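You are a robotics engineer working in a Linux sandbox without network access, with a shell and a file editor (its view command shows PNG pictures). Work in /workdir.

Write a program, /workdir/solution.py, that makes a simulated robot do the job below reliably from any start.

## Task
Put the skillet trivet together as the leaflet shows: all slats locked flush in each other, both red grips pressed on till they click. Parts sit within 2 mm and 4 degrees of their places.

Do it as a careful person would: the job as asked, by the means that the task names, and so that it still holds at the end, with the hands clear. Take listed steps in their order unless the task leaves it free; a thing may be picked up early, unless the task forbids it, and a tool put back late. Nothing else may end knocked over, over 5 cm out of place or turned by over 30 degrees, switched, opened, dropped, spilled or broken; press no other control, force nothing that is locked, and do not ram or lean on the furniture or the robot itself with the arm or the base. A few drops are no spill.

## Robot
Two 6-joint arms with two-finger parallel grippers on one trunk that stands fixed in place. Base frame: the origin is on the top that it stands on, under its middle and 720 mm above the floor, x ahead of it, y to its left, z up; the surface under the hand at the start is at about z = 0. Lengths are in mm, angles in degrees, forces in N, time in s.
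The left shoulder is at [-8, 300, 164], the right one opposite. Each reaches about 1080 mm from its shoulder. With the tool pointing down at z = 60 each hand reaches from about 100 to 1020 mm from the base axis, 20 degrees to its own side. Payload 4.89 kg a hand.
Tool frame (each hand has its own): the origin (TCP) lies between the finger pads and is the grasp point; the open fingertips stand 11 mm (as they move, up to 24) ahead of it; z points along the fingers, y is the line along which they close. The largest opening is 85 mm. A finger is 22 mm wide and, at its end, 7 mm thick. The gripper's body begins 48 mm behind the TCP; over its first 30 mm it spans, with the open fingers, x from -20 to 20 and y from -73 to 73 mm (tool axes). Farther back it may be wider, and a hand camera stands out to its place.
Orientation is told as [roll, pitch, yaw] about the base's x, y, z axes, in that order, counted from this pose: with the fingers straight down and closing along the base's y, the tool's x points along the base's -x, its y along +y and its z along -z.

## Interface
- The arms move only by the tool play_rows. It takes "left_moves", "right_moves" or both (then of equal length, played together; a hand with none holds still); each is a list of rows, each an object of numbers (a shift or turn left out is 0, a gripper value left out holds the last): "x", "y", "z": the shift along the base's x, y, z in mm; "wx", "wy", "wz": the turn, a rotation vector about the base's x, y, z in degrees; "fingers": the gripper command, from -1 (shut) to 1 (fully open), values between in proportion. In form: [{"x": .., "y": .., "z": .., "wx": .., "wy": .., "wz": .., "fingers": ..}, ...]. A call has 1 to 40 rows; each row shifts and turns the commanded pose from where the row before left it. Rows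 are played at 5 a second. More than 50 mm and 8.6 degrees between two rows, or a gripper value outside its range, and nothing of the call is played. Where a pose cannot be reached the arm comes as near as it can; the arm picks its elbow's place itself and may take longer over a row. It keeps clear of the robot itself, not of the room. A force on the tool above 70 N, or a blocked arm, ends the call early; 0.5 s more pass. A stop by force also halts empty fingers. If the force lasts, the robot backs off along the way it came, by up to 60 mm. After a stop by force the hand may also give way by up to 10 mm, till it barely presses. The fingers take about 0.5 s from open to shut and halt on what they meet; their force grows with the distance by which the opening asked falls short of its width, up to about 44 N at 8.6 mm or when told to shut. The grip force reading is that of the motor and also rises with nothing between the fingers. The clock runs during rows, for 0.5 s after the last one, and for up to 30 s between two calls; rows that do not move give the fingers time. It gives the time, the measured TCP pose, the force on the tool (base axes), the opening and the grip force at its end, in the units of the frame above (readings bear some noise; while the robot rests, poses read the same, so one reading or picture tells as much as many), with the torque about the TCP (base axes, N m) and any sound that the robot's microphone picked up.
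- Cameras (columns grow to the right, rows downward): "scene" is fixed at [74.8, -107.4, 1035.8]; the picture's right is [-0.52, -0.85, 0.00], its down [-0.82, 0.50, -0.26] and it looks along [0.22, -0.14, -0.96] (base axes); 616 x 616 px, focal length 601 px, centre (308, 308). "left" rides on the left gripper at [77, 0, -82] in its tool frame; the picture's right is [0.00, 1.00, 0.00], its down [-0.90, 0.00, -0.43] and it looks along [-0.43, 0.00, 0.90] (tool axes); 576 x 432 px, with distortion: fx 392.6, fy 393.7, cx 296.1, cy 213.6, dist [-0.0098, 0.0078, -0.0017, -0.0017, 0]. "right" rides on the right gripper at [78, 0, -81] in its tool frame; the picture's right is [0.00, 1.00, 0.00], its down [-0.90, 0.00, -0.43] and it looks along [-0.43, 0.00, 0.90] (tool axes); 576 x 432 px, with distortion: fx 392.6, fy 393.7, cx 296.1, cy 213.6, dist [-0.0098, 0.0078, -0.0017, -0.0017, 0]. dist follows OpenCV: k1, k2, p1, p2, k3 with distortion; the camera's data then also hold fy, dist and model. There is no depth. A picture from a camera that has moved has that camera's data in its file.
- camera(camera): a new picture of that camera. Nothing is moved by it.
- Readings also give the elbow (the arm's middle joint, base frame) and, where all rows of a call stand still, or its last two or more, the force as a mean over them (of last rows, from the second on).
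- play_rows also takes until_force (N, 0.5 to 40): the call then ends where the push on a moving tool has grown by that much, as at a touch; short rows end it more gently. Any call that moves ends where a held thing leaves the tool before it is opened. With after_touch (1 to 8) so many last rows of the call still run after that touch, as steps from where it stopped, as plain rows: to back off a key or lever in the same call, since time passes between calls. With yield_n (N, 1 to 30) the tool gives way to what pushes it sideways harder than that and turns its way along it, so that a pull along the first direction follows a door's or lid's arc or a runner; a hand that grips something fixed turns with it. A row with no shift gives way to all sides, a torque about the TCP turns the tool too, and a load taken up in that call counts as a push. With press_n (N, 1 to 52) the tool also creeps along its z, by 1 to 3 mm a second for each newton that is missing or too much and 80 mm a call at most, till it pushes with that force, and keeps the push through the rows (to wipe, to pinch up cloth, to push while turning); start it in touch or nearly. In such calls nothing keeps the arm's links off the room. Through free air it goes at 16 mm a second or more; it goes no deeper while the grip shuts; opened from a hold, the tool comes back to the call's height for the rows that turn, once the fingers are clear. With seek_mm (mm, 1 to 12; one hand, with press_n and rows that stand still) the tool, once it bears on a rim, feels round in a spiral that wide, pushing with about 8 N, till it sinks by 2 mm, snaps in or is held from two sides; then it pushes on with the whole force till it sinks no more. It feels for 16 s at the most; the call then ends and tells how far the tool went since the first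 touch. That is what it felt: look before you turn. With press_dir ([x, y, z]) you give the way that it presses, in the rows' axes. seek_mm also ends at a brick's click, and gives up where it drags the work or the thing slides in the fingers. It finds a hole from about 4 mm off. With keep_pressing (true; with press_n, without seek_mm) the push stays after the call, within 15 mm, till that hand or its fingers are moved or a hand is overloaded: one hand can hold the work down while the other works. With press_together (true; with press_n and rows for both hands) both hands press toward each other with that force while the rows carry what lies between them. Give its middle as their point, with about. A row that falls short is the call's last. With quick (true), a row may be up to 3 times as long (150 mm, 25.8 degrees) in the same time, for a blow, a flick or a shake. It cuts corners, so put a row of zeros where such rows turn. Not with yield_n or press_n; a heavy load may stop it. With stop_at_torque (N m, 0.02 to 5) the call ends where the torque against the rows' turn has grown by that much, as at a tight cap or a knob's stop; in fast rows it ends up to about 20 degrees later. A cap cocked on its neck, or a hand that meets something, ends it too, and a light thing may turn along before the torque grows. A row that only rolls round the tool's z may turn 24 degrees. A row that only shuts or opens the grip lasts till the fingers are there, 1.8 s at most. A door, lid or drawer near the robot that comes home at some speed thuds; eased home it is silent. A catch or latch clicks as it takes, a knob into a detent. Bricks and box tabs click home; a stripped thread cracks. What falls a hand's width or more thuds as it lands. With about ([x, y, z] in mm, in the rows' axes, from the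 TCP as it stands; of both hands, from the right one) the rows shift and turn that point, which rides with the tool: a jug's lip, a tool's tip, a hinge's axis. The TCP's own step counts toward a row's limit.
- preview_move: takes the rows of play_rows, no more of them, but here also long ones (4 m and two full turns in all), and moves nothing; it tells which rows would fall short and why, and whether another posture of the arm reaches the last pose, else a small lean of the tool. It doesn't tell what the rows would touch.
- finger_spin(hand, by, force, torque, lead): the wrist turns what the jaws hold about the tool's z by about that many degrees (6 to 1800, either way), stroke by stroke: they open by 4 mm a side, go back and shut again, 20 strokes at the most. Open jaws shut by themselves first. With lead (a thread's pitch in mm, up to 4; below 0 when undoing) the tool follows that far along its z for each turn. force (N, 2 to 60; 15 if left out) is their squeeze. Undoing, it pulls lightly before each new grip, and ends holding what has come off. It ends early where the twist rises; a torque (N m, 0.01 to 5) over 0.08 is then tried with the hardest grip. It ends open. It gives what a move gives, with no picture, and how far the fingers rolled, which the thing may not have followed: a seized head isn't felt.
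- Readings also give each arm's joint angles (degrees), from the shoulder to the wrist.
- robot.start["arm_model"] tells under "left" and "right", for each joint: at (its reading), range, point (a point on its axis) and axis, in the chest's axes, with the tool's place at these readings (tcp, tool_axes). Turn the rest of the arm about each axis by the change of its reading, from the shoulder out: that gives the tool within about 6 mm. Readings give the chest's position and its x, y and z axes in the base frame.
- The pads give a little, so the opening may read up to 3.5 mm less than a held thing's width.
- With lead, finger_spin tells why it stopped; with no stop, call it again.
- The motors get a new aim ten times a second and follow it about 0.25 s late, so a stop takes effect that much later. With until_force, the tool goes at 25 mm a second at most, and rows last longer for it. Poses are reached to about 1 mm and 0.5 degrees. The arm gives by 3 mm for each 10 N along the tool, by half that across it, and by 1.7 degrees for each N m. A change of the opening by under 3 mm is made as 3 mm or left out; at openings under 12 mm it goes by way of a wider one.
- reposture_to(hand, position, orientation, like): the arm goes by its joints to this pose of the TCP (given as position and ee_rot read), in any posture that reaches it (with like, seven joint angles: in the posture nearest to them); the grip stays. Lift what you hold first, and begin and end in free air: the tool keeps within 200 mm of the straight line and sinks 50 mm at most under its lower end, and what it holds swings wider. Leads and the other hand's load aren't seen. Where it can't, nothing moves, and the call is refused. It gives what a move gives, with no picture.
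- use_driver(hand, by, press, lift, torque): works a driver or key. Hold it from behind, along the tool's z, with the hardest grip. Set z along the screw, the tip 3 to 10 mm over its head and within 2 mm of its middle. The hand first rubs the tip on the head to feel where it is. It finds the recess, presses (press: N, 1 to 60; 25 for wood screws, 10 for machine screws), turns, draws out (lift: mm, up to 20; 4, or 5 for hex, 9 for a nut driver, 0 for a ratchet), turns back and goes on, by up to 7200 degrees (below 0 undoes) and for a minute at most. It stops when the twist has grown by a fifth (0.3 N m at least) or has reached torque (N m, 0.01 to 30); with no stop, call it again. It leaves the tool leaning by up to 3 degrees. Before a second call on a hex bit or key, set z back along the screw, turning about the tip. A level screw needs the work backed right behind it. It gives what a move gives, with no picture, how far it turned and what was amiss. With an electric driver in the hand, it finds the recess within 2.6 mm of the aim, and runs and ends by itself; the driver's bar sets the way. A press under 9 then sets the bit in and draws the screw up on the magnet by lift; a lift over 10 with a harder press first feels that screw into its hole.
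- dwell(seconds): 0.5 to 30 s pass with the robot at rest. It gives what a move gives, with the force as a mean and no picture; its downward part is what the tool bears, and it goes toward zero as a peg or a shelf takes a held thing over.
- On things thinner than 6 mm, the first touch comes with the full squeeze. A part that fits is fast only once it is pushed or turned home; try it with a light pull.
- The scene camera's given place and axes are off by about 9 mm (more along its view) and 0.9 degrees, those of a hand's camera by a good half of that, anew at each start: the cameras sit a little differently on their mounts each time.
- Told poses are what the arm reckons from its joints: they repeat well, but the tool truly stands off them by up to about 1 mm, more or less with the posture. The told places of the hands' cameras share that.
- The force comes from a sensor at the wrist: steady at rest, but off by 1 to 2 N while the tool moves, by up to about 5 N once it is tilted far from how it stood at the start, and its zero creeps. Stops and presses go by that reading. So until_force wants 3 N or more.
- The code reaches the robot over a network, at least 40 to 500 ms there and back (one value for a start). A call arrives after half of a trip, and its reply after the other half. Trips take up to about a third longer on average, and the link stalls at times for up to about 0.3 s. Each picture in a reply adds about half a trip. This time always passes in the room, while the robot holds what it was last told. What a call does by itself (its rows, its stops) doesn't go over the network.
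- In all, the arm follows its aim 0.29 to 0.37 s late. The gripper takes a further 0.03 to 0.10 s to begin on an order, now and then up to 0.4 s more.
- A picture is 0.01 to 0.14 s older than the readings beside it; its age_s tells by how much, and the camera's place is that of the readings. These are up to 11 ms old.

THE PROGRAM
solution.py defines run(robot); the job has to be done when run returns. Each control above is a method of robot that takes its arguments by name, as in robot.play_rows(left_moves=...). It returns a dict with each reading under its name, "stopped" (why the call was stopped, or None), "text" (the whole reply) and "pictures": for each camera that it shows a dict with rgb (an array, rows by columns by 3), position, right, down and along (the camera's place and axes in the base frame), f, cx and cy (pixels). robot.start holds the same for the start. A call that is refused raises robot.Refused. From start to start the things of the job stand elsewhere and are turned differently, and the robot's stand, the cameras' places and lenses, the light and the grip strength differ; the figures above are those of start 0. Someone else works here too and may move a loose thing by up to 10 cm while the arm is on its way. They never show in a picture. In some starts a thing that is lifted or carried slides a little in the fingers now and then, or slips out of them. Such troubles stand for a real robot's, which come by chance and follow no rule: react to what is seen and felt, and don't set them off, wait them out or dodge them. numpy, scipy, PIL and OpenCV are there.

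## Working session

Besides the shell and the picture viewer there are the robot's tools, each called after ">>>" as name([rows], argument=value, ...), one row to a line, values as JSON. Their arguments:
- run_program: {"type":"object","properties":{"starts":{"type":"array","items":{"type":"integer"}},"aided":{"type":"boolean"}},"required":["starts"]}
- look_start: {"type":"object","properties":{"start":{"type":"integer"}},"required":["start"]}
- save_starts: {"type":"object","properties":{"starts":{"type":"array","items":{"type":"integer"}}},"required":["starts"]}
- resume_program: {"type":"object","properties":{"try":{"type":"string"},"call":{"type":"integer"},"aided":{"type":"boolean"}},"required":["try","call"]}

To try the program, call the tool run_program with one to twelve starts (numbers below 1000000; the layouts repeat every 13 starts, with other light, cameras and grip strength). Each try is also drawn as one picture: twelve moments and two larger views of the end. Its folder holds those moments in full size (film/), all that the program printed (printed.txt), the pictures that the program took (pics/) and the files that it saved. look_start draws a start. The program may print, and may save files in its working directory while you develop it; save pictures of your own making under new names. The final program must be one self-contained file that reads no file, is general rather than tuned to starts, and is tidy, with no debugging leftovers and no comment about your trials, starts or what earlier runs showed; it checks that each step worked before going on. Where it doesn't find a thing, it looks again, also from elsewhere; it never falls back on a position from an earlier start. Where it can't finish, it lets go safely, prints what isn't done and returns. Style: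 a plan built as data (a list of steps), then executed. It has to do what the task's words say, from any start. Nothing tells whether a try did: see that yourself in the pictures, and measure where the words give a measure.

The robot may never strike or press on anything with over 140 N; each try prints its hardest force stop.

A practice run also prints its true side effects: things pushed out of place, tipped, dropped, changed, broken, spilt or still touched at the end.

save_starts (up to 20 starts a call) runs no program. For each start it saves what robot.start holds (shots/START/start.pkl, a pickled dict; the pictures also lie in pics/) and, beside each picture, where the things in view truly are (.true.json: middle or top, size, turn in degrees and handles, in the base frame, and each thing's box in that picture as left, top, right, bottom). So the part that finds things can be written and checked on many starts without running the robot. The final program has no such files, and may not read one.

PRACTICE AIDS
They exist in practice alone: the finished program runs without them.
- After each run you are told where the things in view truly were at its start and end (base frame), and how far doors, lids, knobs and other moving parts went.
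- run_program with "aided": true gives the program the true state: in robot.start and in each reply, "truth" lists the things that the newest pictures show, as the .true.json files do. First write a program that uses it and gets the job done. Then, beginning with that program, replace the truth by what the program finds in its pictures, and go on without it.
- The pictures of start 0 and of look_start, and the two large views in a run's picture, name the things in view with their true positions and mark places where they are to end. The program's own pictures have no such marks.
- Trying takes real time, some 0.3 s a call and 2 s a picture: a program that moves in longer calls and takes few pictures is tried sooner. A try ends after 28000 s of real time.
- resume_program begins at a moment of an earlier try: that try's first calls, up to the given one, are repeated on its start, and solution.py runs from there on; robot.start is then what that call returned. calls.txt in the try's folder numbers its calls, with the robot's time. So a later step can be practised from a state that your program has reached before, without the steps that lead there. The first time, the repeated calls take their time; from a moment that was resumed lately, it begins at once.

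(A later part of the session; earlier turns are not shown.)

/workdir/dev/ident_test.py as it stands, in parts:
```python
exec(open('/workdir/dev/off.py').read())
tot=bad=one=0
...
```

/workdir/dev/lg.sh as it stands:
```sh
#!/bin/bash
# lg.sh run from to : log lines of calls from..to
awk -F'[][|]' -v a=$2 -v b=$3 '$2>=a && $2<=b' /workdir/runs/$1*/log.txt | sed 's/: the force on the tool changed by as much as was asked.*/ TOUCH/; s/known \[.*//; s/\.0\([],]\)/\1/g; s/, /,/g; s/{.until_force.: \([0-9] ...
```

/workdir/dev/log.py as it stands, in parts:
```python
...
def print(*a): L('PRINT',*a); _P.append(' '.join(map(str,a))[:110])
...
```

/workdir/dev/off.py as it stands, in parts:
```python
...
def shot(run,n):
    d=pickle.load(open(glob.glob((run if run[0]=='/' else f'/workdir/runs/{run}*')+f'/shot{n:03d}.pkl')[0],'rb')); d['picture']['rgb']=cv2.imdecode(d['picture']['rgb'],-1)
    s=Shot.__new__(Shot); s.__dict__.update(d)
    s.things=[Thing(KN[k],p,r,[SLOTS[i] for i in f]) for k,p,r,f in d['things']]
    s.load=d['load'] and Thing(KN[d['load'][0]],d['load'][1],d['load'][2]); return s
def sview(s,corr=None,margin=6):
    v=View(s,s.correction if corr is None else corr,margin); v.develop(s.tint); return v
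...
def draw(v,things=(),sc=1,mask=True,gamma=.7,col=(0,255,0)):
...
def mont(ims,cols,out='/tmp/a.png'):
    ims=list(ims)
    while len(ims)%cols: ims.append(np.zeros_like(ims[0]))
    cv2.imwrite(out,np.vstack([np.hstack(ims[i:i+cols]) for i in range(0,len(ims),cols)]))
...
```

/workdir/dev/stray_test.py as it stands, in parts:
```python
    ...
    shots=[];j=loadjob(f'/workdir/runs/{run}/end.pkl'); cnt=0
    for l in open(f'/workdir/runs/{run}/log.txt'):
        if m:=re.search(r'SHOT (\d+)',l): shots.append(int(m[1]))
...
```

>>> run_program(starts=[32,38,40,43,45,47,48,49,50,52,54,58], aided=true)

```text
start 32: the program ran to its end; ended at 987 s after 629 calls; force stops 1, the hardest at 70 N; side effects: none; picture: runs/021_start32/film.png
truly, at the start (base frame, mm): trivet plate middle [317.0, -310.0, 10.0], turned -90.0 degrees; short pale slat middle [96.0, -200.0, 11.0], turned 111.0 degrees; short dark slat middle [53.0, -571.0, 11.0], turned 32.0 degrees; long pale slat middle [250.0, -613.0, 11.0], turned -76.0 degrees; long dark slat middle [188.0, 92.0, 11.0], turned 179.0 degrees; long pale slat middle [324.0, -1.0, 11.0], turned -86.0 degrees; long dark slat middle [335.0, -635.0, 11.0], turned -88.0 degrees; long pale slat middle [387.0, -591.0, 11.0], turned -87.0 degrees; long dark slat middle [373.0, -15.0, 11.0], turned -89.0 degrees; long pale slat middle [412.0, -4.0, 11.0], turned -92.0 degrees; long dark slat middle [525.0, -589.0, 11.0], turned -170.0 degrees; short pale slat middle [162.0, -626.0, 11.0], turned -76.0 degrees; short dark slat middle [245.0, -32.0, 11.0], turned -106.0 degrees; trivet grip middle [486.0, -133.0, 10.0], turned -1.0 degrees; trivet grip middle [534.0, -515.0, 10.0], turned 129.0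 degrees; pillar middle [427.0, 170.0, 75.0], turned -90.0 degrees
truly, at the end (base frame, mm): trivet plate middle [317.0, -310.0, 10.0], turned -90.0 degrees; short pale slat middle [232.0, -310.0, 19.0], turned 90.0 degrees; short dark slat middle [317.0, -395.0, 19.0], turned -180.0 degrees; long pale slat middle [368.0, -310.0, 19.0], turned 90.0 degrees; long dark slat middle [317.0, -361.0, 19.0], turned -180.0 degrees; long pale slat middle [266.0, -310.0, 19.0], turned -90.0 degrees; long dark slat middle [317.0, -327.0, 19.0], turned 0.0 degrees; long pale slat middle [334.0, -310.0, 19.0], turned -90.0 degrees; long dark slat middle [317.0, -259.0, 19.0], turned -180.0 degrees; long pale slat middle [300.0, -310.0, 19.0], turned 90.0 degrees; long dark slat middle [317.0, -293.0, 19.0], turned -180.0 degrees; short pale slat middle [402.0, -310.0, 19.0], turned 90.0 degrees; short dark slat middle [317.0, -225.0, 19.0], turned -180.0 degrees; trivet grip middle [317.0, -453.0, 18.0], turned -91.0 degrees; trivet grip middle [317.0, -167.0, 18.0], turned -89.0 degrees; pillar middle [427.0, 170.0, 75.0], turned -90.0 degrees
2 troubles; ["seat part 7, a long dark slat: the long dark slat didn't drop into its slot", 'The trivet is put together.'] 80 shots; real 1617 cpu 71

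start 38: the program ran to its end; ended at 2097 s after 1146 calls; force stops 0; side effects: none; picture: runs/021_start38/film.png
truly, at the start (base frame, mm): trivet plate middle [327.0, -109.0, 10.0], turned -87.0 degrees; short pale slat middle [242.0, 157.0, 11.0], turned -112.0 degrees; short dark slat middle [325.0, -410.0, 11.0], turned -91.0 degrees; long pale slat middle [280.0, -410.0, 11.0], turned -92.0 degrees; long dark slat middle [173.0, 186.0, 11.0], turned -93.0 degrees; long pale slat middle [116.0, 25.0, 11.0], turned 96.0 degrees; long dark slat middle [86.0, -246.0, 11.0], turned 109.0 degrees; long pale slat middle [384.0, -406.0, 11.0], turned -90.0 degrees; long dark slat middle [369.0, 184.0, 11.0], turned -90.0 degrees; long pale slat middle [578.0, 217.0, 11.0], turned 175.0 degrees; long dark slat middle [415.0, -433.0, 11.0], turned -89.0 degrees; short pale slat middle [205.0, -377.0, 11.0], turned -99.0 degrees; short dark slat middle [328.0, 223.0, 11.0], turned 98.0 degrees; trivet grip middle [449.0, 119.0, 10.0], turned -138.0 degrees; trivet grip middle [551.0, -375.0, 10.0], turned -115.0 degrees; leaflet middle [617.0, -47.0, 133.0], turned -94.0 degrees
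truly, at the end (base frame, mm): trivet plate middle [338.0, -33.0, 10.0], turned -54.0 degrees; short pale slat middle [270.0, -83.0, 19.0], turned -54.0 degrees; short dark slat middle [325.0, -410.0, 11.0], turned -91.0 degrees; long pale slat middle [297.0, -63.0, 19.0], turned -54.0 degrees; long dark slat middle [368.0, 48.0, 36.0], turned -110.0 degrees; long pale slat middle [325.0, -43.0, 19.0], turned 126.0 degrees; long dark slat middle [369.0, -74.0, 19.0], turned -144.0 degrees; long pale slat middle [415.0, 92.0, 11.0], turned -15.0 degrees; long dark slat middle [426.0, 65.0, 30.0], turned -104.0 degrees; long pale slat middle [411.0, 50.0, 19.0], turned 172.0 degrees; long dark slat middle [399.0, 54.0, 35.0], turned 73.0 degrees; short pale slat middle [423.0, 120.0, 11.0], turned -22.0 degrees; short dark slat middle [186.0, 108.0, 11.0], turned 58.0 degrees; trivet grip middle [465.0, 143.0, 10.0], turned -127.0 degrees; trivet grip middle [551.0, -375.0, 10.0], turned -115.0 degrees; leaflet middle [617.0, -47.0, 133.0], turned -94.0 degrees
14 troubles; ["seat part 11, a short dark slat: the short dark slat didn't go into the notches", 'Not done: seat part 11, a short dark slat; seat part 12, a short dark slat; seat part 13, a red grip; seat par'] 167 shots; real 3930 cpu 165

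start 40: the program ran to its end; ended at 988 s after 680 calls; force stops 0; side effects: none; picture: runs/021_start40/film.png
truly, at the start (base frame, mm): trivet plate middle [303.0, -297.0, 10.0], turned -89.0 degrees; short pale slat middle [154.0, -27.0, 11.0], turned 86.0 degrees; short dark slat middle [313.0, -549.0, 11.0], turned -86.0 degrees; long pale slat middle [274.0, -583.0, 11.0], turned 91.0 degrees; long dark slat middle [197.0, -16.0, 11.0], turned -90.0 degrees; long pale slat middle [281.0, -6.0, 11.0], turned 122.0 degrees; long dark slat middle [236.0, -597.0, 11.0], turned -89.0 degrees; long pale slat middle [357.0, -611.0, 11.0], turned -90.0 degrees; long dark slat middle [369.0, -16.0, 11.0], turned -90.0 degrees; long pale slat middle [68.0, -167.0, 11.0], turned 61.0 degrees; long dark slat middle [391.0, -578.0, 11.0], turned -87.0 degrees; short pale slat middle [102.0, -629.0, 11.0], turned 157.0 degrees; short dark slat middle [440.0, 38.0, 11.0], turned -86.0 degrees; trivet grip middle [534.0, 28.0, 10.0], turned 50.0 degrees; trivet grip middle [491.0, -651.0, 10.0], turned 140.0 degrees; pillar middle [427.0, 170.0, 75.0], turned -90.0 degrees
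truly, at the end (base frame, mm): trivet plate middle [303.0, -297.0, 10.0], turned -89.0 degrees; short pale slat middle [217.0, -298.0, 19.0], turned 91.0 degrees; short dark slat middle [301.0, -211.0, 19.0], turned 1.0 degrees; long pale slat middle [285.0, -297.0, 19.0], turned -89.0 degrees; long dark slat middle [302.0, -246.0, 19.0], turned -179.0 degrees; long pale slat middle [353.0, -296.0, 19.0], turned -89.0 degrees; long dark slat middle [303.0, -347.0, 19.0], turned 1.0 degrees; long pale slat middle [319.0, -296.0, 19.0], turned -89.0 degrees; long dark slat middle [302.0, -280.0, 19.0], turned -179.0 degrees; long pale slat middle [251.0, -297.0, 19.0], turned 91.0 degrees; long dark slat middle [303.0, -314.0, 19.0], turned 1.0 degrees; short pale slat middle [387.0, -295.0, 19.0], turned -89.0 degrees; short dark slat middle [303.0, -381.0, 19.0], turned 1.0 degrees; trivet grip middle [305.0, -440.0, 18.0], turned 91.0 degrees; trivet grip middle [300.0, -154.0, 18.0], turned 91.0 degrees; pillar middle [427.0, 170.0, 75.0], turned -90.0 degrees
4 troubles; ['seat part 14, a red grip: the red grip slipped out of the left hand', 'The trivet is put together.'] 81 shots; real 1624 cpu 68

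start 43: the program ran to its end; ended at 1010 s after 681 calls; force stops 0; side effects: none; picture: runs/021_start43/film.png
truly, at the start (base frame, mm): trivet plate middle [267.0, -60.0, 10.0], turned -90.0 degrees; short pale slat middle [151.0, 193.0, 11.0], turned -66.0 degrees; short dark slat middle [272.0, -317.0, 11.0], turned -91.0 degrees; long pale slat middle [227.0, -343.0, 11.0], turned -85.0 degrees; long dark slat middle [29.0, 190.0, 11.0], turned 129.0 degrees; long pale slat middle [286.0, 271.0, 11.0], turned -87.0 degrees; long dark slat middle [190.0, -354.0, 11.0], turned -90.0 degrees; long pale slat middle [319.0, -358.0, 11.0], turned -93.0 degrees; long dark slat middle [319.0, 234.0, 11.0], turned -90.0 degrees; long pale slat middle [362.0, 234.0, 11.0], turned -90.0 degrees; long dark slat middle [363.0, -372.0, 11.0], turned -93.0 degrees; short pale slat middle [52.0, -170.0, 11.0], turned 28.0 degrees; short dark slat middle [231.0, 281.0, 11.0], turned -85.0 degrees; trivet grip middle [493.0, 292.0, 10.0], turned 26.0 degrees; trivet grip middle [450.0, -322.0, 10.0], turned 156.0 degrees; leaflet middle [559.0, -6.0, 133.0], turned -90.0 degrees
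truly, at the end (base frame, mm): trivet plate middle [267.0, -60.0, 10.0], turned -90.0 degrees; short pale slat middle [352.0, -60.0, 19.0], turned -90.0 degrees; short dark slat middle [266.0, 25.0, 19.0], turned 0.0 degrees; long pale slat middle [318.0, -60.0, 19.0], turned -90.0 degrees; long dark slat middle [266.0, -77.0, 19.0], turned 180.0 degrees; long pale slat middle [284.0, -60.0, 19.0], turned -90.0 degrees; long dark slat middle [266.0, -111.0, 19.0], turned 0.0 degrees; long pale slat middle [250.0, -60.0, 19.0], turned -90.0 degrees; long dark slat middle [267.0, -9.0, 19.0], turned 180.0 degrees; long pale slat middle [216.0, -60.0, 19.0], turned -90.0 degrees; long dark slat middle [266.0, -43.0, 19.0], turned 0.0 degrees; short pale slat middle [182.0, -60.0, 19.0], turned 90.0 degrees; short dark slat middle [266.0, -145.0, 19.0], turned 180.0 degrees; trivet grip middle [267.0, -203.0, 18.0], turned -90.0 degrees; trivet grip middle [267.0, 83.0, 18.0], turned -90.0 degrees; leaflet middle [559.0, -6.0, 133.0], turned -90.0 degrees
2 troubles; ["seat part 12, a short dark slat: the short dark slat isn't where it lay", 'The trivet is put together.'] 95 shots; real 1608 cpu 84

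start 45: the program ran to its end; ended at 749 s after 539 calls; force stops 0; side effects: none; picture: runs/021_start45/film.png
truly, at the start (base frame, mm): trivet plate middle [317.0, -310.0, 10.0], turned -90.0 degrees; short pale slat middle [96.0, -200.0, 11.0], turned 111.0 degrees; short dark slat middle [53.0, -571.0, 11.0], turned 32.0 degrees; long pale slat middle [250.0, -613.0, 11.0], turned -76.0 degrees; long dark slat middle [188.0, 92.0, 11.0], turned 179.0 degrees; long pale slat middle [324.0, -1.0, 11.0], turned -86.0 degrees; long dark slat middle [335.0, -635.0, 11.0], turned -88.0 degrees; long pale slat middle [387.0, -591.0, 11.0], turned -87.0 degrees; long dark slat middle [373.0, -15.0, 11.0], turned -89.0 degrees; long pale slat middle [412.0, -4.0, 11.0], turned -92.0 degrees; long dark slat middle [525.0, -589.0, 11.0], turned -170.0 degrees; short pale slat middle [162.0, -626.0, 11.0], turned -76.0 degrees; short dark slat middle [245.0, -32.0, 11.0], turned -106.0 degrees; trivet grip middle [486.0, -133.0, 10.0], turned -1.0 degrees; trivet grip middle [534.0, -515.0, 10.0], turned 129.0 degrees; pillar middle [427.0, 170.0, 75.0], turned -90.0 degrees
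truly, at the end (base frame, mm): trivet plate middle [317.0, -310.0, 10.0], turned -90.0 degrees; short pale slat middle [232.0, -310.0, 19.0], turned 90.0 degrees; short dark slat middle [317.0, -395.0, 19.0], turned 180.0 degrees; long pale slat middle [368.0, -310.0, 19.0], turned 90.0 degrees; long dark slat middle [317.0, -361.0, 19.0], turned 180.0 degrees; long pale slat middle [300.0, -310.0, 19.0], turned -90.0 degrees; long dark slat middle [317.0, -327.0, 19.0], turned 0.0 degrees; long pale slat middle [266.0, -310.0, 19.0], turned -90.0 degrees; long dark slat middle [317.0, -259.0, 19.0], turned -180.0 degrees; long pale slat middle [334.0, -310.0, 19.0], turned -90.0 degrees; long dark slat middle [317.0, -293.0, 19.0], turned 180.0 degrees; short pale slat middle [402.0, -310.0, 19.0], turned 90.0 degrees; short dark slat middle [317.0, -225.0, 19.0], turned 180.0 degrees; trivet grip middle [317.0, -453.0, 18.0], turned -90.0 degrees; trivet grip middle [317.0, -167.0, 18.0], turned -90.0 degrees; pillar middle [427.0, 170.0, 75.0], turned -90.0 degrees
0 troubles; ['The trivet is put together.'] 68 shots; real 1235 cpu 51

start 47: the program ran to its end; ended at 3095 s after 1232 calls; force stops 0; side effects: none; picture: runs/021_start47/film.png
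truly, at the start (base frame, mm): trivet plate middle [287.0, -320.0, 10.0], turned -1.0 degrees; short pale slat middle [230.0, 0.0, 11.0], turned -97.0 degrees; short dark slat middle [317.0, -551.0, 11.0], turned -84.0 degrees; long pale slat middle [270.0, -611.0, 11.0], turned -91.0 degrees; long dark slat middle [185.0, -32.0, 11.0], turned -92.0 degrees; long pale slat middle [302.0, -46.0, 11.0], turned -106.0 degrees; long dark slat middle [240.0, -604.0, 11.0], turned -90.0 degrees; long pale slat middle [379.0, -611.0, 11.0], turned -81.0 degrees; long dark slat middle [381.0, -66.0, 11.0], turned -93.0 degrees; long pale slat middle [532.0, 12.0, 11.0], turned 8.0 degrees; long dark slat middle [552.0, -532.0, 11.0], turned -22.0 degrees; short dark slat middle [96.0, 51.0, 11.0], turned -64.0 degrees; trivet grip middle [446.0, -73.0, 10.0], turned 6.0 degrees; trivet grip middle [551.0, -607.0, 10.0], turned -96.0 degrees; leaflet middle [600.0, -259.0, 133.0], turned -90.0 degrees; pillar middle [427.0, 170.0, 75.0], turned -90.0 degrees
truly, at the end (base frame, mm): trivet plate middle [290.0, -288.0, 10.0], turned 21.0 degrees; short pale slat middle [321.0, -368.0, 19.0], turned -159.0 degrees; short dark slat middle [211.0, -319.0, 19.0], turned -69.0 degrees; long pale slat middle [285.0, -272.0, 19.0], turned 21.0 degrees; long dark slat middle [243.0, -307.0, 19.0], turned -69.0 degrees; long pale slat middle [309.0, -336.0, 19.0], turned -159.0 degrees; long dark slat middle [307.0, -282.0, 19.0], turned -69.0 degrees; long pale slat middle [297.0, -304.0, 19.0], turned -159.0 degrees; long dark slat middle [275.0, -295.0, 19.0], turned 111.0 degrees; long pale slat middle [273.0, -240.0, 19.0], turned 21.0 degrees; long dark slat middle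 [338.0, -270.0, 19.0], turned -69.0 degrees; short pale slat middle [261.0, -209.0, 19.0], turned -159.0 degrees; short dark slat middle [370.0, -258.0, 19.0], turned -69.0 degrees; trivet grip middle [277.0, -10.0, 10.0], turned -63.0 degrees; trivet grip middle [400.0, -609.0, 10.0], turned -100.0 degrees; pillar middle [427.0, 170.0, 75.0], turned -90.0 degrees
9 troubles; ['seat part 13, a red grip: no arm can bring a red grip to its place', 'Not done: seat part 13, a red grip; seat part 14, a red grip; look the trivet over'] 181 shots; real 4997 cpu 1403

start 48: the program ran to its end; ended at 1284 s after 748 calls; force stops 0; side effects: none; picture: runs/021_start48/film.png
truly, at the start (base frame, mm): trivet plate middle [271.0, -359.0, 10.0], turned -90.0 degrees; short pale slat middle [201.0, -66.0, 11.0], turned -91.0 degrees; short dark slat middle [-24.0, -608.0, 11.0], turned 60.0 degrees; long pale slat middle [225.0, -658.0, 11.0], turned -92.0 degrees; long dark slat middle [147.0, -69.0, 11.0], turned -90.0 degrees; long pale slat middle [12.0, -212.0, 11.0], turned 93.0 degrees; long dark slat middle [167.0, -641.0, 11.0], turned -87.0 degrees; long pale slat middle [324.0, -641.0, 11.0], turned -93.0 degrees; long dark slat middle [110.0, -88.0, 11.0], turned 89.0 degrees; long pale slat middle [403.0, -3.0, 11.0], turned -174.0 degrees; long dark slat middle [383.0, -658.0, 11.0], turned -93.0 degrees; short pale slat middle [274.0, -618.0, 11.0], turned -101.0 degrees; short dark slat middle [263.0, -15.0, 11.0], turned -80.0 degrees; trivet grip middle [329.0, -108.0, 10.0], turned 170.0 degrees; trivet grip middle [501.0, -607.0, 10.0], turned 32.0 degrees; pillar middle [377.0, 120.0, 75.0], turned -90.0 degrees
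truly, at the end (base frame, mm): trivet plate middle [271.0, -359.0, 10.0], turned -90.0 degrees; short pale slat middle [356.0, -360.0, 19.0], turned -90.0 degrees; short dark slat middle [270.0, -444.0, 19.0], turned 179.0 degrees; long pale slat middle [322.0, -360.0, 19.0], turned -90.0 degrees; long dark slat middle [271.0, -308.0, 19.0], turned 180.0 degrees; long pale slat middle [288.0, -360.0, 19.0], turned 90.0 degrees; long dark slat middle [270.0, -410.0, 19.0], turned 0.0 degrees; long pale slat middle [254.0, -359.0, 19.0], turned -90.0 degrees; long dark slat middle [271.0, -342.0, 19.0], turned 0.0 degrees; long pale slat middle [220.0, -359.0, 19.0], turned 90.0 degrees; long dark slat middle [271.0, -376.0, 19.0], turned 179.0 degrees; short pale slat middle [186.0, -358.0, 19.0], turned -90.0 degrees; short dark slat middle [271.0, -275.0, 19.0], turned 180.0 degrees; trivet grip middle [272.0, -216.0, 18.0], turned 90.0 degrees; trivet grip middle [270.0, -502.0, 18.0], turned 90.0 degrees; pillar middle [377.0, 120.0, 75.0], turned -90.0 degrees
3 troubles; ['seat part 11, a short dark slat: the short dark slat slipped out of the left hand', 'The trivet is put together.'] 87 shots; real 2095 cpu 113

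start 49: the program ran to its end; ended at 1337 s after 822 calls; force stops 0; side effects: none; picture: runs/021_start49/film.png
truly, at the start (base frame, mm): trivet plate middle [342.0, -112.0, 10.0], turned -92.0 degrees; short pale slat middle [261.0, 206.0, 11.0], turned 56.0 degrees; short dark slat middle [344.0, -421.0, 11.0], turned -92.0 degrees; long pale slat middle [44.0, -207.0, 11.0], turned 50.0 degrees; long dark slat middle [57.0, 185.0, 11.0], turned -80.0 degrees; long pale slat middle [334.0, 229.0, 11.0], turned -92.0 degrees; long dark slat middle [259.0, -400.0, 11.0], turned -99.0 degrees; long pale slat middle [391.0, -413.0, 11.0], turned -97.0 degrees; long dark slat middle [369.0, 184.0, 11.0], turned -90.0 degrees; long pale slat middle [406.0, 204.0, 11.0], turned -87.0 degrees; long dark slat middle [528.0, -333.0, 11.0], turned 159.0 degrees; short pale slat middle [199.0, -445.0, 11.0], turned -90.0 degrees; short dark slat middle [540.0, 193.0, 11.0], turned 7.0 degrees; trivet grip middle [540.0, 277.0, 10.0], turned 21.0 degrees; trivet grip middle [546.0, -418.0, 10.0], turned 69.0 degrees; leaflet middle [603.0, -60.0, 133.0], turned -90.0 degrees
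truly, at the end (base frame, mm): trivet plate middle [342.0, -112.0, 10.0], turned -92.0 degrees; short pale slat middle [427.0, -114.0, 19.0], turned 88.0 degrees; short dark slat middle [339.0, -197.0, 19.0], turned -2.0 degrees; long pale slat middle [291.0, -110.0, 19.0], turned 88.0 degrees; long dark slat middle [343.0, -95.0, 19.0], turned 178.0 degrees; long pale slat middle [325.0, -111.0, 19.0], turned -92.0 degrees; long dark slat middle [344.0, -61.0, 19.0], turned -2.0 degrees; long pale slat middle [359.0, -112.0, 19.0], turned -92.0 degrees; long dark slat middle [340.0, -163.0, 19.0], turned 178.0 degrees; long pale slat middle [393.0, -113.0, 19.0], turned -92.0 degrees; long dark slat middle [342.0, -129.0, 19.0], turned 178.0 degrees; short pale slat middle [257.0, -109.0, 19.0], turned -92.0 degrees; short dark slat middle [345.0, -27.0, 19.0], turned -2.0 degrees; trivet grip middle [338.0, -255.0, 18.0], turned -92.0 degrees; trivet grip middle [347.0, 31.0, 18.0], turned 88.0 degrees; leaflet middle [603.0, -60.0, 133.0], turned -90.0 degrees
1 troubles; ["seat part 4, a long pale slat: the fingers didn't get hold of the long pale slat", 'The trivet is put together.'] 116 shots; real 2020 cpu 168

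start 50: the program ran to its end; ended at 1221 s after 677 calls; force stops 0; side effects: none; picture: runs/021_start50/film.png
truly, at the start (base frame, mm): trivet plate middle [333.0, -120.0, 10.0], turned -88.0 degrees; short pale slat middle [139.0, 194.0, 11.0], turned -54.0 degrees; short dark slat middle [517.0, -431.0, 11.0], turned -97.0 degrees; long pale slat middle [337.0, -405.0, 11.0], turned 88.0 degrees; long dark slat middle [229.0, 171.0, 11.0], turned -86.0 degrees; long pale slat middle [325.0, 172.0, 11.0], turned -95.0 degrees; long dark slat middle [266.0, -420.0, 11.0], turned -100.0 degrees; long pale slat middle [370.0, -424.0, 11.0], turned -90.0 degrees; long dark slat middle [372.0, 217.0, 11.0], turned -89.0 degrees; long pale slat middle [411.0, 193.0, 11.0], turned -87.0 degrees; long dark slat middle [440.0, -423.0, 11.0], turned -86.0 degrees; short pale slat middle [199.0, -429.0, 11.0], turned -85.0 degrees; short dark slat middle [272.0, 218.0, 11.0], turned -89.0 degrees; trivet grip middle [450.0, 138.0, 10.0], turned -2.0 degrees; trivet grip middle [134.0, -219.0, 10.0], turned -45.0 degrees; leaflet middle [585.0, -87.0, 133.0], turned -90.0 degrees
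truly, at the end (base frame, mm): trivet plate middle [333.0, -120.0, 10.0], turned -88.0 degrees; short pale slat middle [248.0, -123.0, 19.0], turned 92.0 degrees; short dark slat middle [337.0, -205.0, 19.0], turned -178.0 degrees; long pale slat middle [384.0, -118.0, 19.0], turned 92.0 degrees; long dark slat middle [335.0, -171.0, 19.0], turned 2.0 degrees; long pale slat middle [282.0, -122.0, 19.0], turned 92.0 degrees; long dark slat middle [334.0, -137.0, 19.0], turned 2.0 degrees; long pale slat middle [350.0, -119.0, 19.0], turned -88.0 degrees; long dark slat middle [331.0, -69.0, 19.0], turned -178.0 degrees; long pale slat middle [316.0, -121.0, 19.0], turned -88.0 degrees; long dark slat middle [333.0, -103.0, 19.0], turned 2.0 degrees; short pale slat middle [418.0, -116.0, 19.0], turned -88.0 degrees; short dark slat middle [330.0, -35.0, 19.0], turned -178.0 degrees; trivet grip middle [328.0, 23.0, 18.0], turned -88.0 degrees; trivet grip middle [339.0, -262.0, 18.0], turned 92.0 degrees; leaflet middle [585.0, -87.0, 133.0], turned -90.0 degrees
1 troubles; ['seat part 14, a red grip: the red grip slipped out of the left hand', 'The trivet is put together.'] 76 shots; real 1927 cpu 63

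start 52: the program ran to its end; ended at 901 s after 592 calls; force stops 0; side effects: none; picture: runs/021_start52/film.png
truly, at the start (base frame, mm): trivet plate middle [311.0, -295.0, 10.0], turned 11.0 degrees; short pale slat middle [154.0, 16.0, 11.0], turned -87.0 degrees; short dark slat middle [326.0, -604.0, 11.0], turned -90.0 degrees; long pale slat middle [280.0, -599.0, 11.0], turned -84.0 degrees; long dark slat middle [78.0, -157.0, 11.0], turned -100.0 degrees; long pale slat middle [325.0, -3.0, 11.0], turned -89.0 degrees; long dark slat middle [221.0, -625.0, 11.0], turned -83.0 degrees; long pale slat middle [362.0, -584.0, 11.0], turned -86.0 degrees; long dark slat middle [363.0, 2.0, 11.0], turned -91.0 degrees; long pale slat middle [414.0, -13.0, 11.0], turned -84.0 degrees; long dark slat middle [400.0, -609.0, 11.0], turned -90.0 degrees; short dark slat middle [243.0, -15.0, 11.0], turned -105.0 degrees; trivet grip middle [559.0, 16.0, 10.0], turned 114.0 degrees; trivet grip middle [510.0, -589.0, 10.0], turned 180.0 degrees; pillar middle [427.0, 170.0, 75.0], turned -90.0 degrees; spindle middle [427.0, 230.0, 58.0], turned -90.0 degrees
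truly, at the end (base frame, mm): trivet plate middle [321.0, -287.0, 10.0], turned 17.0 degrees; short pale slat middle [346.0, -368.0, 19.0], turned -163.0 degrees; short dark slat middle [402.0, -262.0, 19.0], turned -73.0 degrees; long pale slat middle [316.0, -271.0, 19.0], turned 17.0 degrees; long dark slat middle [370.0, -272.0, 19.0], turned -73.0 degrees; long pale slat middle [336.0, -336.0, 19.0], turned -163.0 degrees; long dark slat middle [337.0, -282.0, 19.0], turned -73.0 degrees; long pale slat middle [306.0, -238.0, 19.0], turned -163.0 degrees; long dark slat middle [272.0, -302.0, 19.0], turned -73.0 degrees; long pale slat middle [326.0, -303.0, 19.0], turned -163.0 degrees; long dark slat middle [305.0, -292.0, 19.0], turned -73.0 degrees; short pale slat middle [296.0, -206.0, 19.0], turned -163.0 degrees; short dark slat middle [240.0, -312.0, 19.0], turned -73.0 degrees; trivet grip middle [184.0, -329.0, 18.0], turned 17.0 degrees; trivet grip middle [457.0, -244.0, 18.0], turned -163.0 degrees; leaflet middle [614.0, -273.0, 133.0], turned -92.0 degrees
1 troubles; ["seat part 13, a red grip: the fingers didn't get hold of the red grip", 'The trivet is put together.'] 71 shots; real 1456 cpu 57

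start 54: the program ran to its end; ended at 815 s after 531 calls; force stops 0; side effects: none; picture: runs/021_start54/film.png
truly, at the start (base frame, mm): trivet plate middle [332.0, -107.0, 10.0], turned -93.0 degrees; short pale slat middle [230.0, 196.0, 11.0], turned -84.0 degrees; short dark slat middle [321.0, -450.0, 11.0], turned -89.0 degrees; long pale slat middle [274.0, -419.0, 11.0], turned -93.0 degrees; long dark slat middle [184.0, 183.0, 11.0], turned -87.0 degrees; long pale slat middle [90.0, 87.0, 11.0], turned -93.0 degrees; long dark slat middle [192.0, -432.0, 11.0], turned -81.0 degrees; long pale slat middle [369.0, -418.0, 11.0], turned -86.0 degrees; long dark slat middle [345.0, 182.0, 11.0], turned -73.0 degrees; long pale slat middle [412.0, 184.0, 11.0], turned -90.0 degrees; long dark slat middle [429.0, -394.0, 11.0], turned -84.0 degrees; short pale slat middle [58.0, -123.0, 11.0], turned -16.0 degrees; short dark slat middle [271.0, 202.0, 11.0], turned -86.0 degrees; trivet grip middle [512.0, 232.0, 10.0], turned 57.0 degrees; trivet grip middle [522.0, -419.0, 10.0], turned 59.0 degrees; leaflet middle [608.0, -103.0, 133.0], turned -95.0 degrees
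truly, at the end (base frame, mm): trivet plate middle [332.0, -107.0, 10.0], turned -93.0 degrees; short pale slat middle [417.0, -112.0, 19.0], turned -93.0 degrees; short dark slat middle [328.0, -192.0, 19.0], turned -3.0 degrees; long pale slat middle [315.0, -106.0, 19.0], turned -93.0 degrees; long dark slat middle [333.0, -90.0, 19.0], turned 177.0 degrees; long pale slat middle [282.0, -104.0, 19.0], turned -93.0 degrees; long dark slat middle [335.0, -56.0, 19.0], turned -3.0 degrees; long pale slat middle [350.0, -108.0, 19.0], turned -93.0 degrees; long dark slat middle [331.0, -124.0, 19.0], turned -3.0 degrees; long pale slat middle [384.0, -110.0, 19.0], turned -93.0 degrees; long dark slat middle [330.0, -158.0, 19.0], turned -3.0 degrees; short pale slat middle [247.0, -103.0, 19.0], turned -93.0 degrees; short dark slat middle [337.0, -22.0, 19.0], turned 177.0 degrees; trivet grip middle [324.0, -250.0, 18.0], turned 87.0 degrees; trivet grip middle [340.0, 36.0, 18.0], turned 87.0 degrees; leaflet middle [608.0, -103.0, 133.0], turned -95.0 degrees
0 troubles; ['The trivet is put together.'] 62 shots; real 1411 cpu 43

start 58: the program ran to its end; ended at 960 s after 614 calls; force stops 0; side effects: none; picture: runs/021_start58/film.png
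truly, at the start (base frame, mm): trivet plate middle [317.0, -310.0, 10.0], turned -90.0 degrees; short pale slat middle [96.0, -200.0, 11.0], turned 111.0 degrees; long pale slat middle [250.0, -613.0, 11.0], turned -76.0 degrees; long dark slat middle [188.0, 92.0, 11.0], turned 179.0 degrees; long pale slat middle [324.0, -1.0, 11.0], turned -86.0 degrees; long dark slat middle [335.0, -635.0, 11.0], turned -88.0 degrees; long pale slat middle [387.0, -591.0, 11.0], turned -87.0 degrees; long dark slat middle [373.0, -15.0, 11.0], turned -89.0 degrees; long pale slat middle [412.0, -4.0, 11.0], turned -92.0 degrees; long dark slat middle [525.0, -589.0, 11.0], turned -170.0 degrees; short dark slat middle [245.0, -32.0, 11.0], turned -106.0 degrees; trivet grip middle [486.0, -133.0, 10.0], turned -1.0 degrees; trivet grip middle [534.0, -515.0, 10.0], turned 129.0 degrees; pillar middle [427.0, 170.0, 75.0], turned -90.0 degrees; leaflet middle [613.0, -248.0, 133.0], turned -90.0 degrees; spindle middle [427.0, 230.0, 58.0], turned -90.0 degrees
truly, at the end (base frame, mm): trivet plate middle [317.0, -310.0, 10.0], turned -90.0 degrees; short pale slat middle [232.0, -310.0, 19.0], turned 90.0 degrees; short dark slat middle [316.0, -225.0, 19.0], turned 180.0 degrees; long pale slat middle [266.0, -310.0, 19.0], turned -90.0 degrees; long dark slat middle [317.0, -259.0, 19.0], turned 0.0 degrees; long pale slat middle [368.0, -310.0, 19.0], turned -90.0 degrees; long dark slat middle [317.0, -293.0, 19.0], turned 0.0 degrees; long pale slat middle [300.0, -310.0, 19.0], turned -90.0 degrees; long dark slat middle [317.0, -361.0, 19.0], turned 0.0 degrees; long pale slat middle [334.0, -310.0, 19.0], turned -90.0 degrees; long dark slat middle [317.0,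 -327.0, 19.0], turned 0.0 degrees; short pale slat middle [402.0, -310.0, 19.0], turned 90.0 degrees; short dark slat middle [317.0, -395.0, 19.0], turned 180.0 degrees; trivet grip middle [317.0, -167.0, 18.0], turned -90.0 degrees; trivet grip middle [317.0, -453.0, 18.0], turned -90.0 degrees; pillar middle [427.0, 170.0, 75.0], turned -90.0 degrees
1 troubles; ['seat part 4, a long pale slat: the long pale slat slipped out of the left hand', 'The trivet is put together.'] 67 shots; real 1470 cpu 54
```

```bash
cd /workdir && cp -r dev/src /tmp/src_v021 && for s in 38; do echo "== $s"; W=150 dev/lg.sh 021_start$s 0 9999 | grep "STEP seat\|PRINT\|LOCATE\|RESCUE\|HAND_OVER\|CLEAR_AWAY\|PLATE_SHIFT\|TURN_OVER\|- p(\|CHECK" | cut -c1-150 ; done | head -90
```

```text
== 38
[95|204] STEP seat part 1,a long pale slat
[121|248] CHECK 0 True 1.00 0.91 ends 2,0 [ 0.31  0.44 -0.02 -0.01 -0.06 -0.06]
[121|248] STEP seat part 2,a long pale slat
[153|302] CHECK 1 True 1.00 0.86 ends 2,0 [-0.33  0.27 -0.13 -0.    0.03  0.03]
[153|302] STEP seat part 3,a long pale slat
[191|366] CHECK 2 True 1.00 0.84 ends 2,0 [ 0.34  0.18  0.02 -0.   -0.02 -0.01]
[191|366] STEP seat part 4,a long pale slat
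[220|412] CHECK 3 True 1.00 0.90 ends 2,0 [ 0.53 -0.08 -0.01  0.01 -0.02 -0.04]
[220|412] STEP seat part 5,a short pale slat
[250|460] CHECK 4 True 1.00 0.85 ends 2,0 [-0.35  0.03 -0.03 -0.01  0.    0.07]
[250|460] STEP seat part 6,a short pale slat
[281|514] CHECK 5 True 1.00 1.00 ends 2,0 [-0.13  0.15  0.04  0.01 -0.02  0.02]
[281|514] STEP seat part 7,a long dark slat
[312|569] CHECK 6 True 0.87 0.95 ends 1,0 [ 0.71 -0.25 -0.02  0.   -0.02 -0.11]
[312|569] STEP seat part 8,a long dark slat
[348|627] CHECK 7 True 1.00 0.86 ends 2,0 [ 0.27  0.37 -0.1  -0.01  0.01  0.12]
[348|627] STEP seat part 9,a long dark slat
[386|708] CHECK 8 True 1.00 0.83 ends 2,0 [ 0.23  0.09 -0.16 -0.    0.    0.16]
[386|708] STEP seat part 10,a long dark slat
[406|738]    - p(327.2,-109.3,4.0)@-87.0 lost 0
[423|766] PRINT seat part 10,a long dark slat: the long dark slat didn't go into the notches
[465|831]    - p(338.9,-34.1,4.0)@-53.6 lost 0
[465|831] PRINT seat part 10,a long dark slat: the plate isn't where it lay
[523|964] PRINT seat part 10,a long dark slat: the long dark slat didn't drop into its slot
[542|996] CHECK 9 False 1.00 0.24 ends 1,1 [-1.32  0.29  0.04 -0.01  0.04 -0.09]
[548|1005] CHECK 9 False 1.00 0.22 ends 1,1 [ 0.56  0.05  0.03  0.   -0.02 -0.17]
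[580|1070] PRINT seat part 10,a long dark slat: the long dark slat didn't drop into its slot
[600|1107] CHECK 9 False 1.00 0.17 ends 1,1 [ 2.53  0.77  0.08 -0.01 -0.05  0.14]
[603|1112] CHECK 9 False 0.90 0.21 ends 1,0 [ 0.39  0.14 -0.02 -0.   -0.01 -0.07]
[634|1166] PRINT seat part 10,a long dark slat: the long dark slat isn't flush in its slot
[642|1176] CHECK 9 False 1.00 0.98 ends 2,0 [ 0.47 -2.38  0.26  0.02 -0.04 -1.48]
[645|1180] CHECK 9 False 0.85 0.84 ends 1,1 [ 0.13 -0.03  0.02  0.   -0.01 -0.16]
[648|1184] CHECK 9 False 1.00 0.78 ends 1,1 [-0.33 -1.37  0.08  0.01 -0.03 -1.01]
[660|1203] LOCATE 4 lds(367.9,-76.2,21.3)@35.0 -> ('lds/90(368.8,-78.7,34.5)@35.3',np.float64(0.3),'err[0.8,-3.7,-0.7]') 0.4s
[666|1218] LOCATE 6 lds/90(368.8,-78.7,34.5)@35.3 -> ('lds/90(366.1,-74.6,38.6)@37.2',np.float64(1.6),'err[-1.9,0.4,1.2]') 0.4s
[684|1249] RESCUE  1.0s
[730|1329] CHECK 9 True 0.93 0.94 ends 2,0 [-0.32  0.2  -0.14 -0.01 -0.04  0.29]
[730|1329] STEP seat part 11,a short dark slat
[752|1380] PRINT seat part 11,a short dark slat: the short dark slat didn't go into the notches
[768|1403] CHECK 10 False 1.00 0.18 ends 0,2 [ 0.   -0.25 -0.01  0.01 -0.01  0.18]
[771|1408] CHECK 10 False 0.94 0.19 ends 0,2 [ 0.36 -0.76 -0.    0.01  0.01 -0.35]
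[776|1417] CHECK 10 False 1.00 0.25 ends 0,2 [-2.   -0.78  0.04  0.02  0.04 -0.25]
[794|1461] PRINT seat part 11,a short dark slat: the short dark slat didn't go into the notches
[812|1488] CHECK 10 False 1.00 0.16 ends 0,2 [-0.    0.04  0.    0.   -0.02  0.41]
[815|1492] CHECK 10 False 1.00 0.17 ends 0,2 [ 0.   -0.23 -0.01  0.   -0.02  0.41]
[818|1496] CHECK 10 False 0.95 0.20 ends 0,2 [-0.    0.3   0.02 -0.   -0.02  0.57]
[841|1545] PRINT seat part 11,a short dark slat: the short dark slat didn't go into the notches
[857|1569] CHECK 10 False 1.00 0.22 ends 0,2 [-1.09 -0.43  0.02  0.01  0.03 -0.09]
[862|1577] CHECK 10 False 1.00 0.13 ends 0,2 [-0.01  0.83  0.01 -0.01 -0.    0.36]
[865|1582] CHECK 10 False 1.00 0.20 ends 0,2 [ 0.   -0.18 -0.01  0.   -0.01  0.12]
[885|1628] PRINT seat part 11,a short dark slat: the short dark slat didn't go into the notches
[903|1655] CHECK 10 False 1.00 0.16 ends 0,2 [-0.    0.24  0.01 -0.   -0.01  0.39]
[906|1660] CHECK 10 False 1.00 0.21 ends 0,2 [-0.13  0.39  0.03 -0.   -0.02  0.61]
[909|1663] CHECK 10 False 1.00 0.23 ends 0,2 [-1.11 -0.06  0.05  0.01  0.01  0.45]
[931|1712] PRINT seat part 11,a short dark slat: the short dark slat didn't go into the notches
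[947|1736] CHECK 10 False 1.00 0.17 ends 0,2 [-0.01 -0.61 -0.01  0.01  0.01 -0.44]
[950|1740] CHECK 10 False 0.86 0.20 ends 0,1 [-0.01  0.36  0.01 -0.01 -0.02  0.72]
[953|1745] CHECK 10 False 0.93 0.29 ends 0,1 [-0.   -0.35 -0.    0.01 -0.   -0.  ]
[992|1815] PRINT seat part 11,a short dark slat: the short dark slat didn't go into the notches
[1008|1840] CHECK 10 False 0.96 0.18 ends 0,2 [-0.    0.01  0.01  0.    0.   -0.07]
[1013|1848] CHECK 10 False 1.00 0.18 ends 0,2 [-0.    0.09  0.01  0.   -0.    0.15]
[1016|1852] CHECK 10 False 1.00 0.22 ends 0,2 [-0.    0.32  0.02  0.   -0.    0.14]
[1035|1899] PRINT seat part 11,a short dark slat: the short dark slat didn't go into the notches
[1051|1923] CHECK 10 False 1.00 0.16 ends 0,2 [-0.    0.17  0.   -0.    0.    0.06]
[1054|1927] CHECK 10 False 1.00 0.20 ends 0,2 [-0.   -0.25 -0.01  0.    0.   -0.04]
[1057|1931] CHECK 10 False 1.00 0.17 ends 0,2 [ 0.   -0.27 -0.01  0.01 -0.    0.03]
[1080|1981] PRINT seat part 11,a short dark slat: the short dark slat didn't go into the notches
[1098|2008] CHECK 10 False 1.00 0.19 ends 0,2 [ 1.29  0.25  0.06 -0.   -0.04  0.68]
[1101|2012] CHECK 10 False 1.00 0.15 ends 0,2 [-0.    0.06  0.01  0.   -0.02  0.48]
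[1104|2016] CHECK 10 False 1.00 0.23 ends 0,2 [-0.   -0.91 -0.05  0.02  0.01 -0.08]
[1133|2076] PRINT seat part 11,a short dark slat: the short dark slat didn't go into the notches
[1146|2096] PRINT Not done: seat part 11,a short dark slat; seat part 12,a short dark slat; seat part 13,a red grip; seat part 14,a red grip; look the
```

View /workdir/runs/021_start38/film.png

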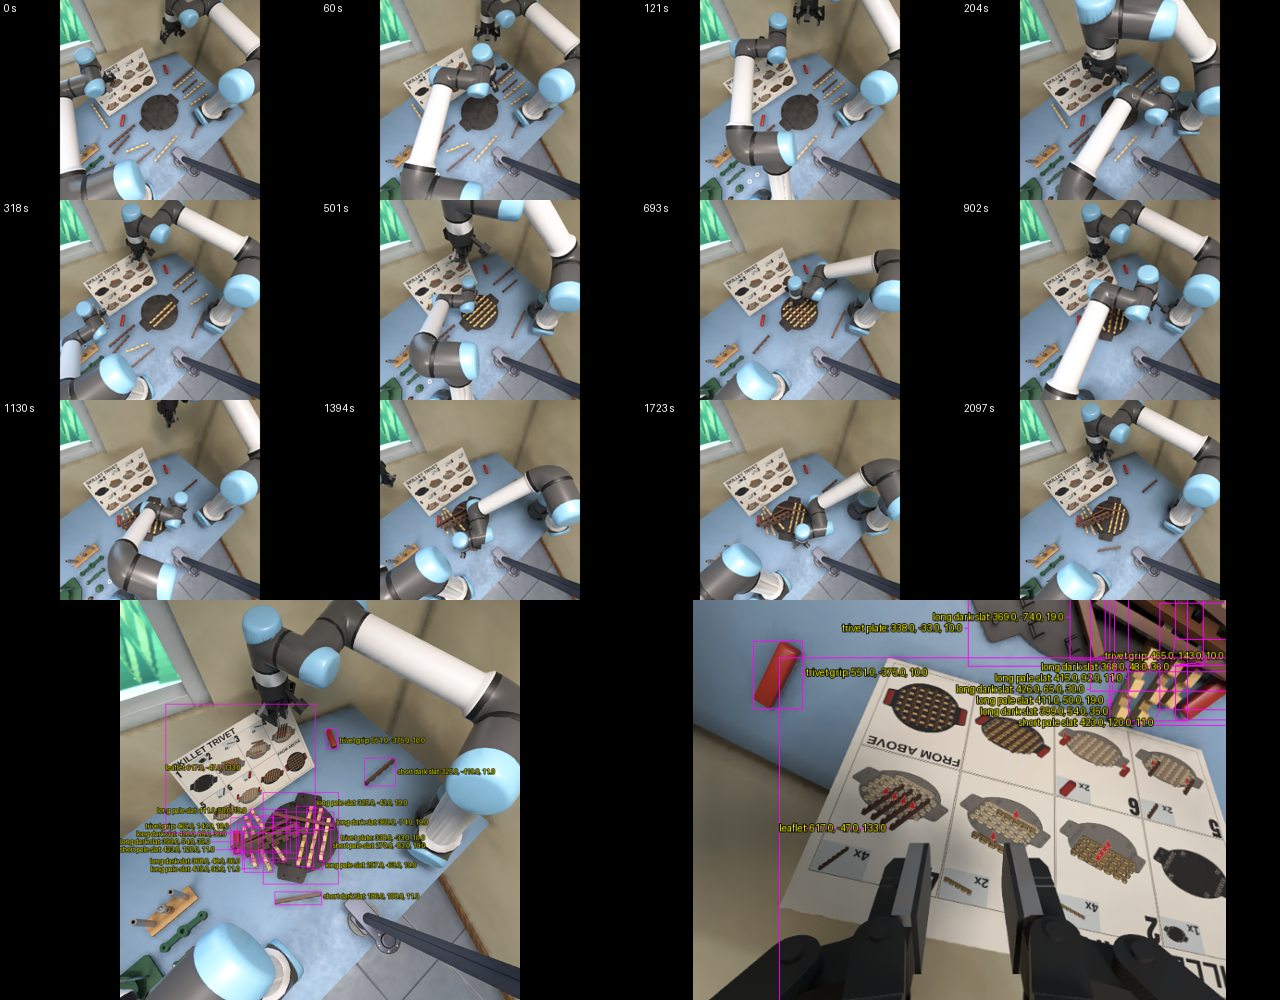

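```bash
cd /workdir && W=190 dev/lg.sh 021_start38 386 426 | grep -v "park \|parts "; cat > /tmp/t.py <<'E'
exec(open('/workdir/dev/off.py').read())
import re
run='021_start38'
log=open(f'/workdir/runs/{run}/log.txt').read()
ns=[int(m[2]) for m in re.findall(r'\[(\d+)\|(\d+)\] SHOT (\d+)',log) if 383<=int(m[0])<=432]
print(ns); ims=[]
for n in ns[:6]:
    s=shot(run,n); v=sview(s); ims.append(cv2.putText(draw(v,s.things),str(n),(10,30),0,1,(0,0,255),2))
    print(n,[(t['name'].replace(' slat',''),t['centre'],t['yaw']) for t in s.truth or [] if 'slat' in t['name'] and t['centre'][2]>12 or 'plate' in t['name']])
mont(ims,3)
E
OMP_NUM_THREADS=1 python3 /tmp/t.py | sed 's/\.0//g; s/, /,/g'
```

```text
[386|708] SHOT 51 right [318.7,-75.2,229.9,0.1,24.1,92.8]
[386|708]    plate 0.69 0.96 p(327.2,-109.3,4.0)@-87.0 err[0.2,-0.3,0] 
[386|708] CHECK 8 True 1.00 0.83 ends 2,0 [ 0.23  0.09 -0.16 -0.    0.    0.16]
[386|708] STEP seat part 10,a long dark slat
[387|711]   l 3  [591.5,326.4,380.5] [0.1,0,129.7] F [1.3,0.3,-0.9] gap 26.0  
[387|711]   route left [75.2,-214.1,79.2,0,0,-70.7] 3 False 0.0s
[387|711]   route right [217.2,12.2,620,0,0,109.8] 3 True 0.1s
[389|713]   r 3  [315.3,-5.7,239.5] [0.3,18.1,100.2] F [0.2,-1.7,0.4] gap 0.0  
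[391|717]   r 10  [217.2,11.9,620.5] [-0.2,0.3,109.8] F [0.3,-0.7,-0.3] gap 0.0  
[393|723]   l 24  [95.6,-176.8,159.8] [0.3,0,-47.2] F [1.7,0.7,-0.4] gap 26.0  
[395|725]   l 4  [75.7,-214.2,78.8] [0,0.3,-70.7] F [1.7,0.8,-0.6] gap 26.0  
[397|725] SHOT 52 left [75.7,-214.2,78.8,0,0.3,-70.7]
[397|725]    plate None 
[398|727]   l 2  [74.2,-214,79.3] [-0.3,-0.5,-70.7] F [1.6,0.7,-0.6] gap 26.0  
[399|728]   l 2  [75.5,-214.1,78.8] [-0.1,0.1,-70.7] F [1.5,0.9,-0.7] gap 26.0  
[399|728]    - lds(86.3,-245.9,11.0)@-70.8 lost 1
[400|731]   l 10 uf8 [75.4,-214.5,33.4] [-0.1,0.1,-70.7] F [2.2,0.2,-0.4] gap 26.0  
[401|733]   l 3  [75.4,-214.5,33.3] [-0.1,0.1,-70.7] F [1.6,0.3,-0.4] gap 12.0  
[402|735]   l 3  [75.3,-214,78.5] [-0.1,0.4,-70.6] F [1.7,0.5,-2.6] gap 12.0  
[402|735] PICKED left lds(86.3,-245.9,11.0)@-70.8 cost 16.6 grasp [-34,0,22.2,0,0,0] open 26
[404|738]   l 11  [302.3,-165,82.1] [-1.2,-0.3,1.4] F [-3.5,-10.4,-0.4] gap 14.8  
[406|738] SHOT 53 left [302.3,-165,82.1,-1.2,-0.3,1.4]
[406|738]    - p(327.2,-109.3,4.0)@-87.0 lost 0
[406|738]    plate None UNKNOWN [-0.9  -3.76 -5.91 -0.24 -0.47  0.15] 0.19
[408|743]   l 12  [322.8,-71.1,197.8] [2.1,23.6,59.9] F [0.7,-0.4,-1.4] gap 12.0  
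[409|743] SHOT 54 left [322.8,-71.1,197.8,2.1,23.6,59.9]
[409|743]    plate 0.47 0.71 p(339.5,-33.8,4.0)@-53.3 err[0.5,0.2,-0.3] 
[411|747]   l 8  [349.3,-92.7,85.9] [-0.9,0,36.1] F [1.6,-1.5,13.8] gap 12.0  
[413|747] SHOT 55 left [349.3,-92.7,85.9,-0.9,0,36.1]
[413|747]    plate None 
[415|750]   l 2  [347.4,-90.5,75.8] [0.3,0.4,37] F [0.4,-0.5,6.8] gap 12.0  
[417|750] SHOT 56 left [347.4,-90.5,75.8,0.3,0.4,37]
[417|750]    plate 0.28 0.66 p(339.1,-33.8,4.0)@-53.4 err[0.1,0.2,-0.4] 
[418|752]   l 2  [347.2,-90.5,75.9] [0.1,0.1,36.6] F [1.7,-3.1,0.5] gap 12.0  
[419|753]   l 2  [347.1,-90.3,78.4] [0.1,0,36.5] F [1.6,-1.9,-1.8] gap 12.0  
[420|754]   l 2  [347.1,-90,79.9] [0.1,-0.1,36.5] F [1.9,-1.9,-1.4] gap 12.0  
[421|756]   l 2  [347.1,-90.2,80.6] [0.4,-0.1,36.5] F [1.7,0.2,-1] gap 12.0  
[421|756] AIM 9 [347.5,-90.9,41.6,0,0,36.5] now [347.1,-90.2,80.6,0.4,-0.1,36.5]
[422|758]   l 9 uf14 [347.5,-90.5,75] [0.4,-0.1,36.6] F [0.9,0.4,-0.6] gap 12.0 stopped in row 6 (left hand) TOUCH
[423|766]   l 2 {'press_n': 10,'seek_mm': 4,'press_dir': [0,0,-1]} [348.3,-89.4,69.3] [-0.1,3.1,37.3] F [2.2,0.7,0.1] gap 12.0 stopped in row 2 (left hand): it sank and bears again,or is hel
[423|766] PRINT seat part 10,a long dark slat: the long dark slat didn't go into the notches
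[424|768]   l 3  [348,-89.4,101.9] [-0.1,3.1,37.2] F [0.7,0.6,-0.7] gap 12.0  
[426|772]   l 10  [314.4,-209.8,79.2] [-0.1,0,-25.9] F [1.1,0.9,-1.2] gap 12.0  
[51,52,53,54,55,56,57]
51 [('trivet plate',[327,-109,10],-87),('short pale',[242,-114,19],-87),('long pale',[276,-112,19],-87),('long dark',[324,-58,19],-177),('long pale',[310,-110,19],93),('long pale',[378,-106,19],-87),('long dark',[328,-126,19],-177),('long pale',[344,-108,19],93),('long dark',[326,-92,19],3),('short pale',[412,-104,19],-87)]
52 [('trivet plate',[327,-109,10],-87),('short pale',[242,-114,19],-87),('long pale',[276,-112,19],-87),('long dark',[324,-58,19],-177),('long pale',[310,-110,19],93),('long pale',[378,-106,19],-87),('long dark',[328,-126,19],-177),('long pale',[344,-108,19],93),('long dark',[326,-92,19],3),('short pale',[412,-104,19],-87)]
53 [('trivet plate',[343,-75,10],-69),('short pale',[263,-104,19],-69),('long pale',[295,-92,19],-69),('long dark',[325,-26,20],-159),('long pale',[327,-80,19],111),('long dark',[335,-169,52],175),('long pale',[391,-56,19],-69),('long dark',[349,-90,21],-159),('long pale',[360,-68,20],111),('long dark',[337,-58,21],21),('short pale',[423,-44,19],-69)]
54 [('trivet plate',[339,-34,10],-53),('short pale',[271,-85,19],-53),('long pale',[298,-65,19],-53),('long dark',[354,1,37],-111),('long pale',[329,-45,23],129),('long dark',[341,-40,186],-121),('long pale',[419,28,20],-21),('long dark',[416,-24,32],-112),('long pale',[406,-3,20],159),('long dark',[385,-11,36],69),('short pale',[432,60,20],-22)]
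55 [('trivet plate',[339,-34,10],-53),('short pale',[271,-85,19],-53),('long pale',[299,-64,20],-53),('long dark',[380,-4,59],-124),('long pale',[330,-40,23],129),('long dark',[380,-70,89],-143),('long pale',[429,31,40],-24),('long dark',[424,-22,43],-114),('long pale',[409,-2,19],157),('long dark',[396,-11,49],66),('short pale',[443,61,46],-23)]
56 [('trivet plate',[339,-34,10],-53),('short pale',[270,-84,19],-53),('long pale',[298,-64,19],-53),('long dark',[373,3,50],-120),('long pale',[332,-39,23],130),('long dark',[378,-67,79],-143),('long pale',[425,38,27],-18),('long dark',[426,-15,38],-107),('long pale',[410,-1,19],158),('long dark',[394,-5,42],72),('short pale',[435,71,31],-19)]
```

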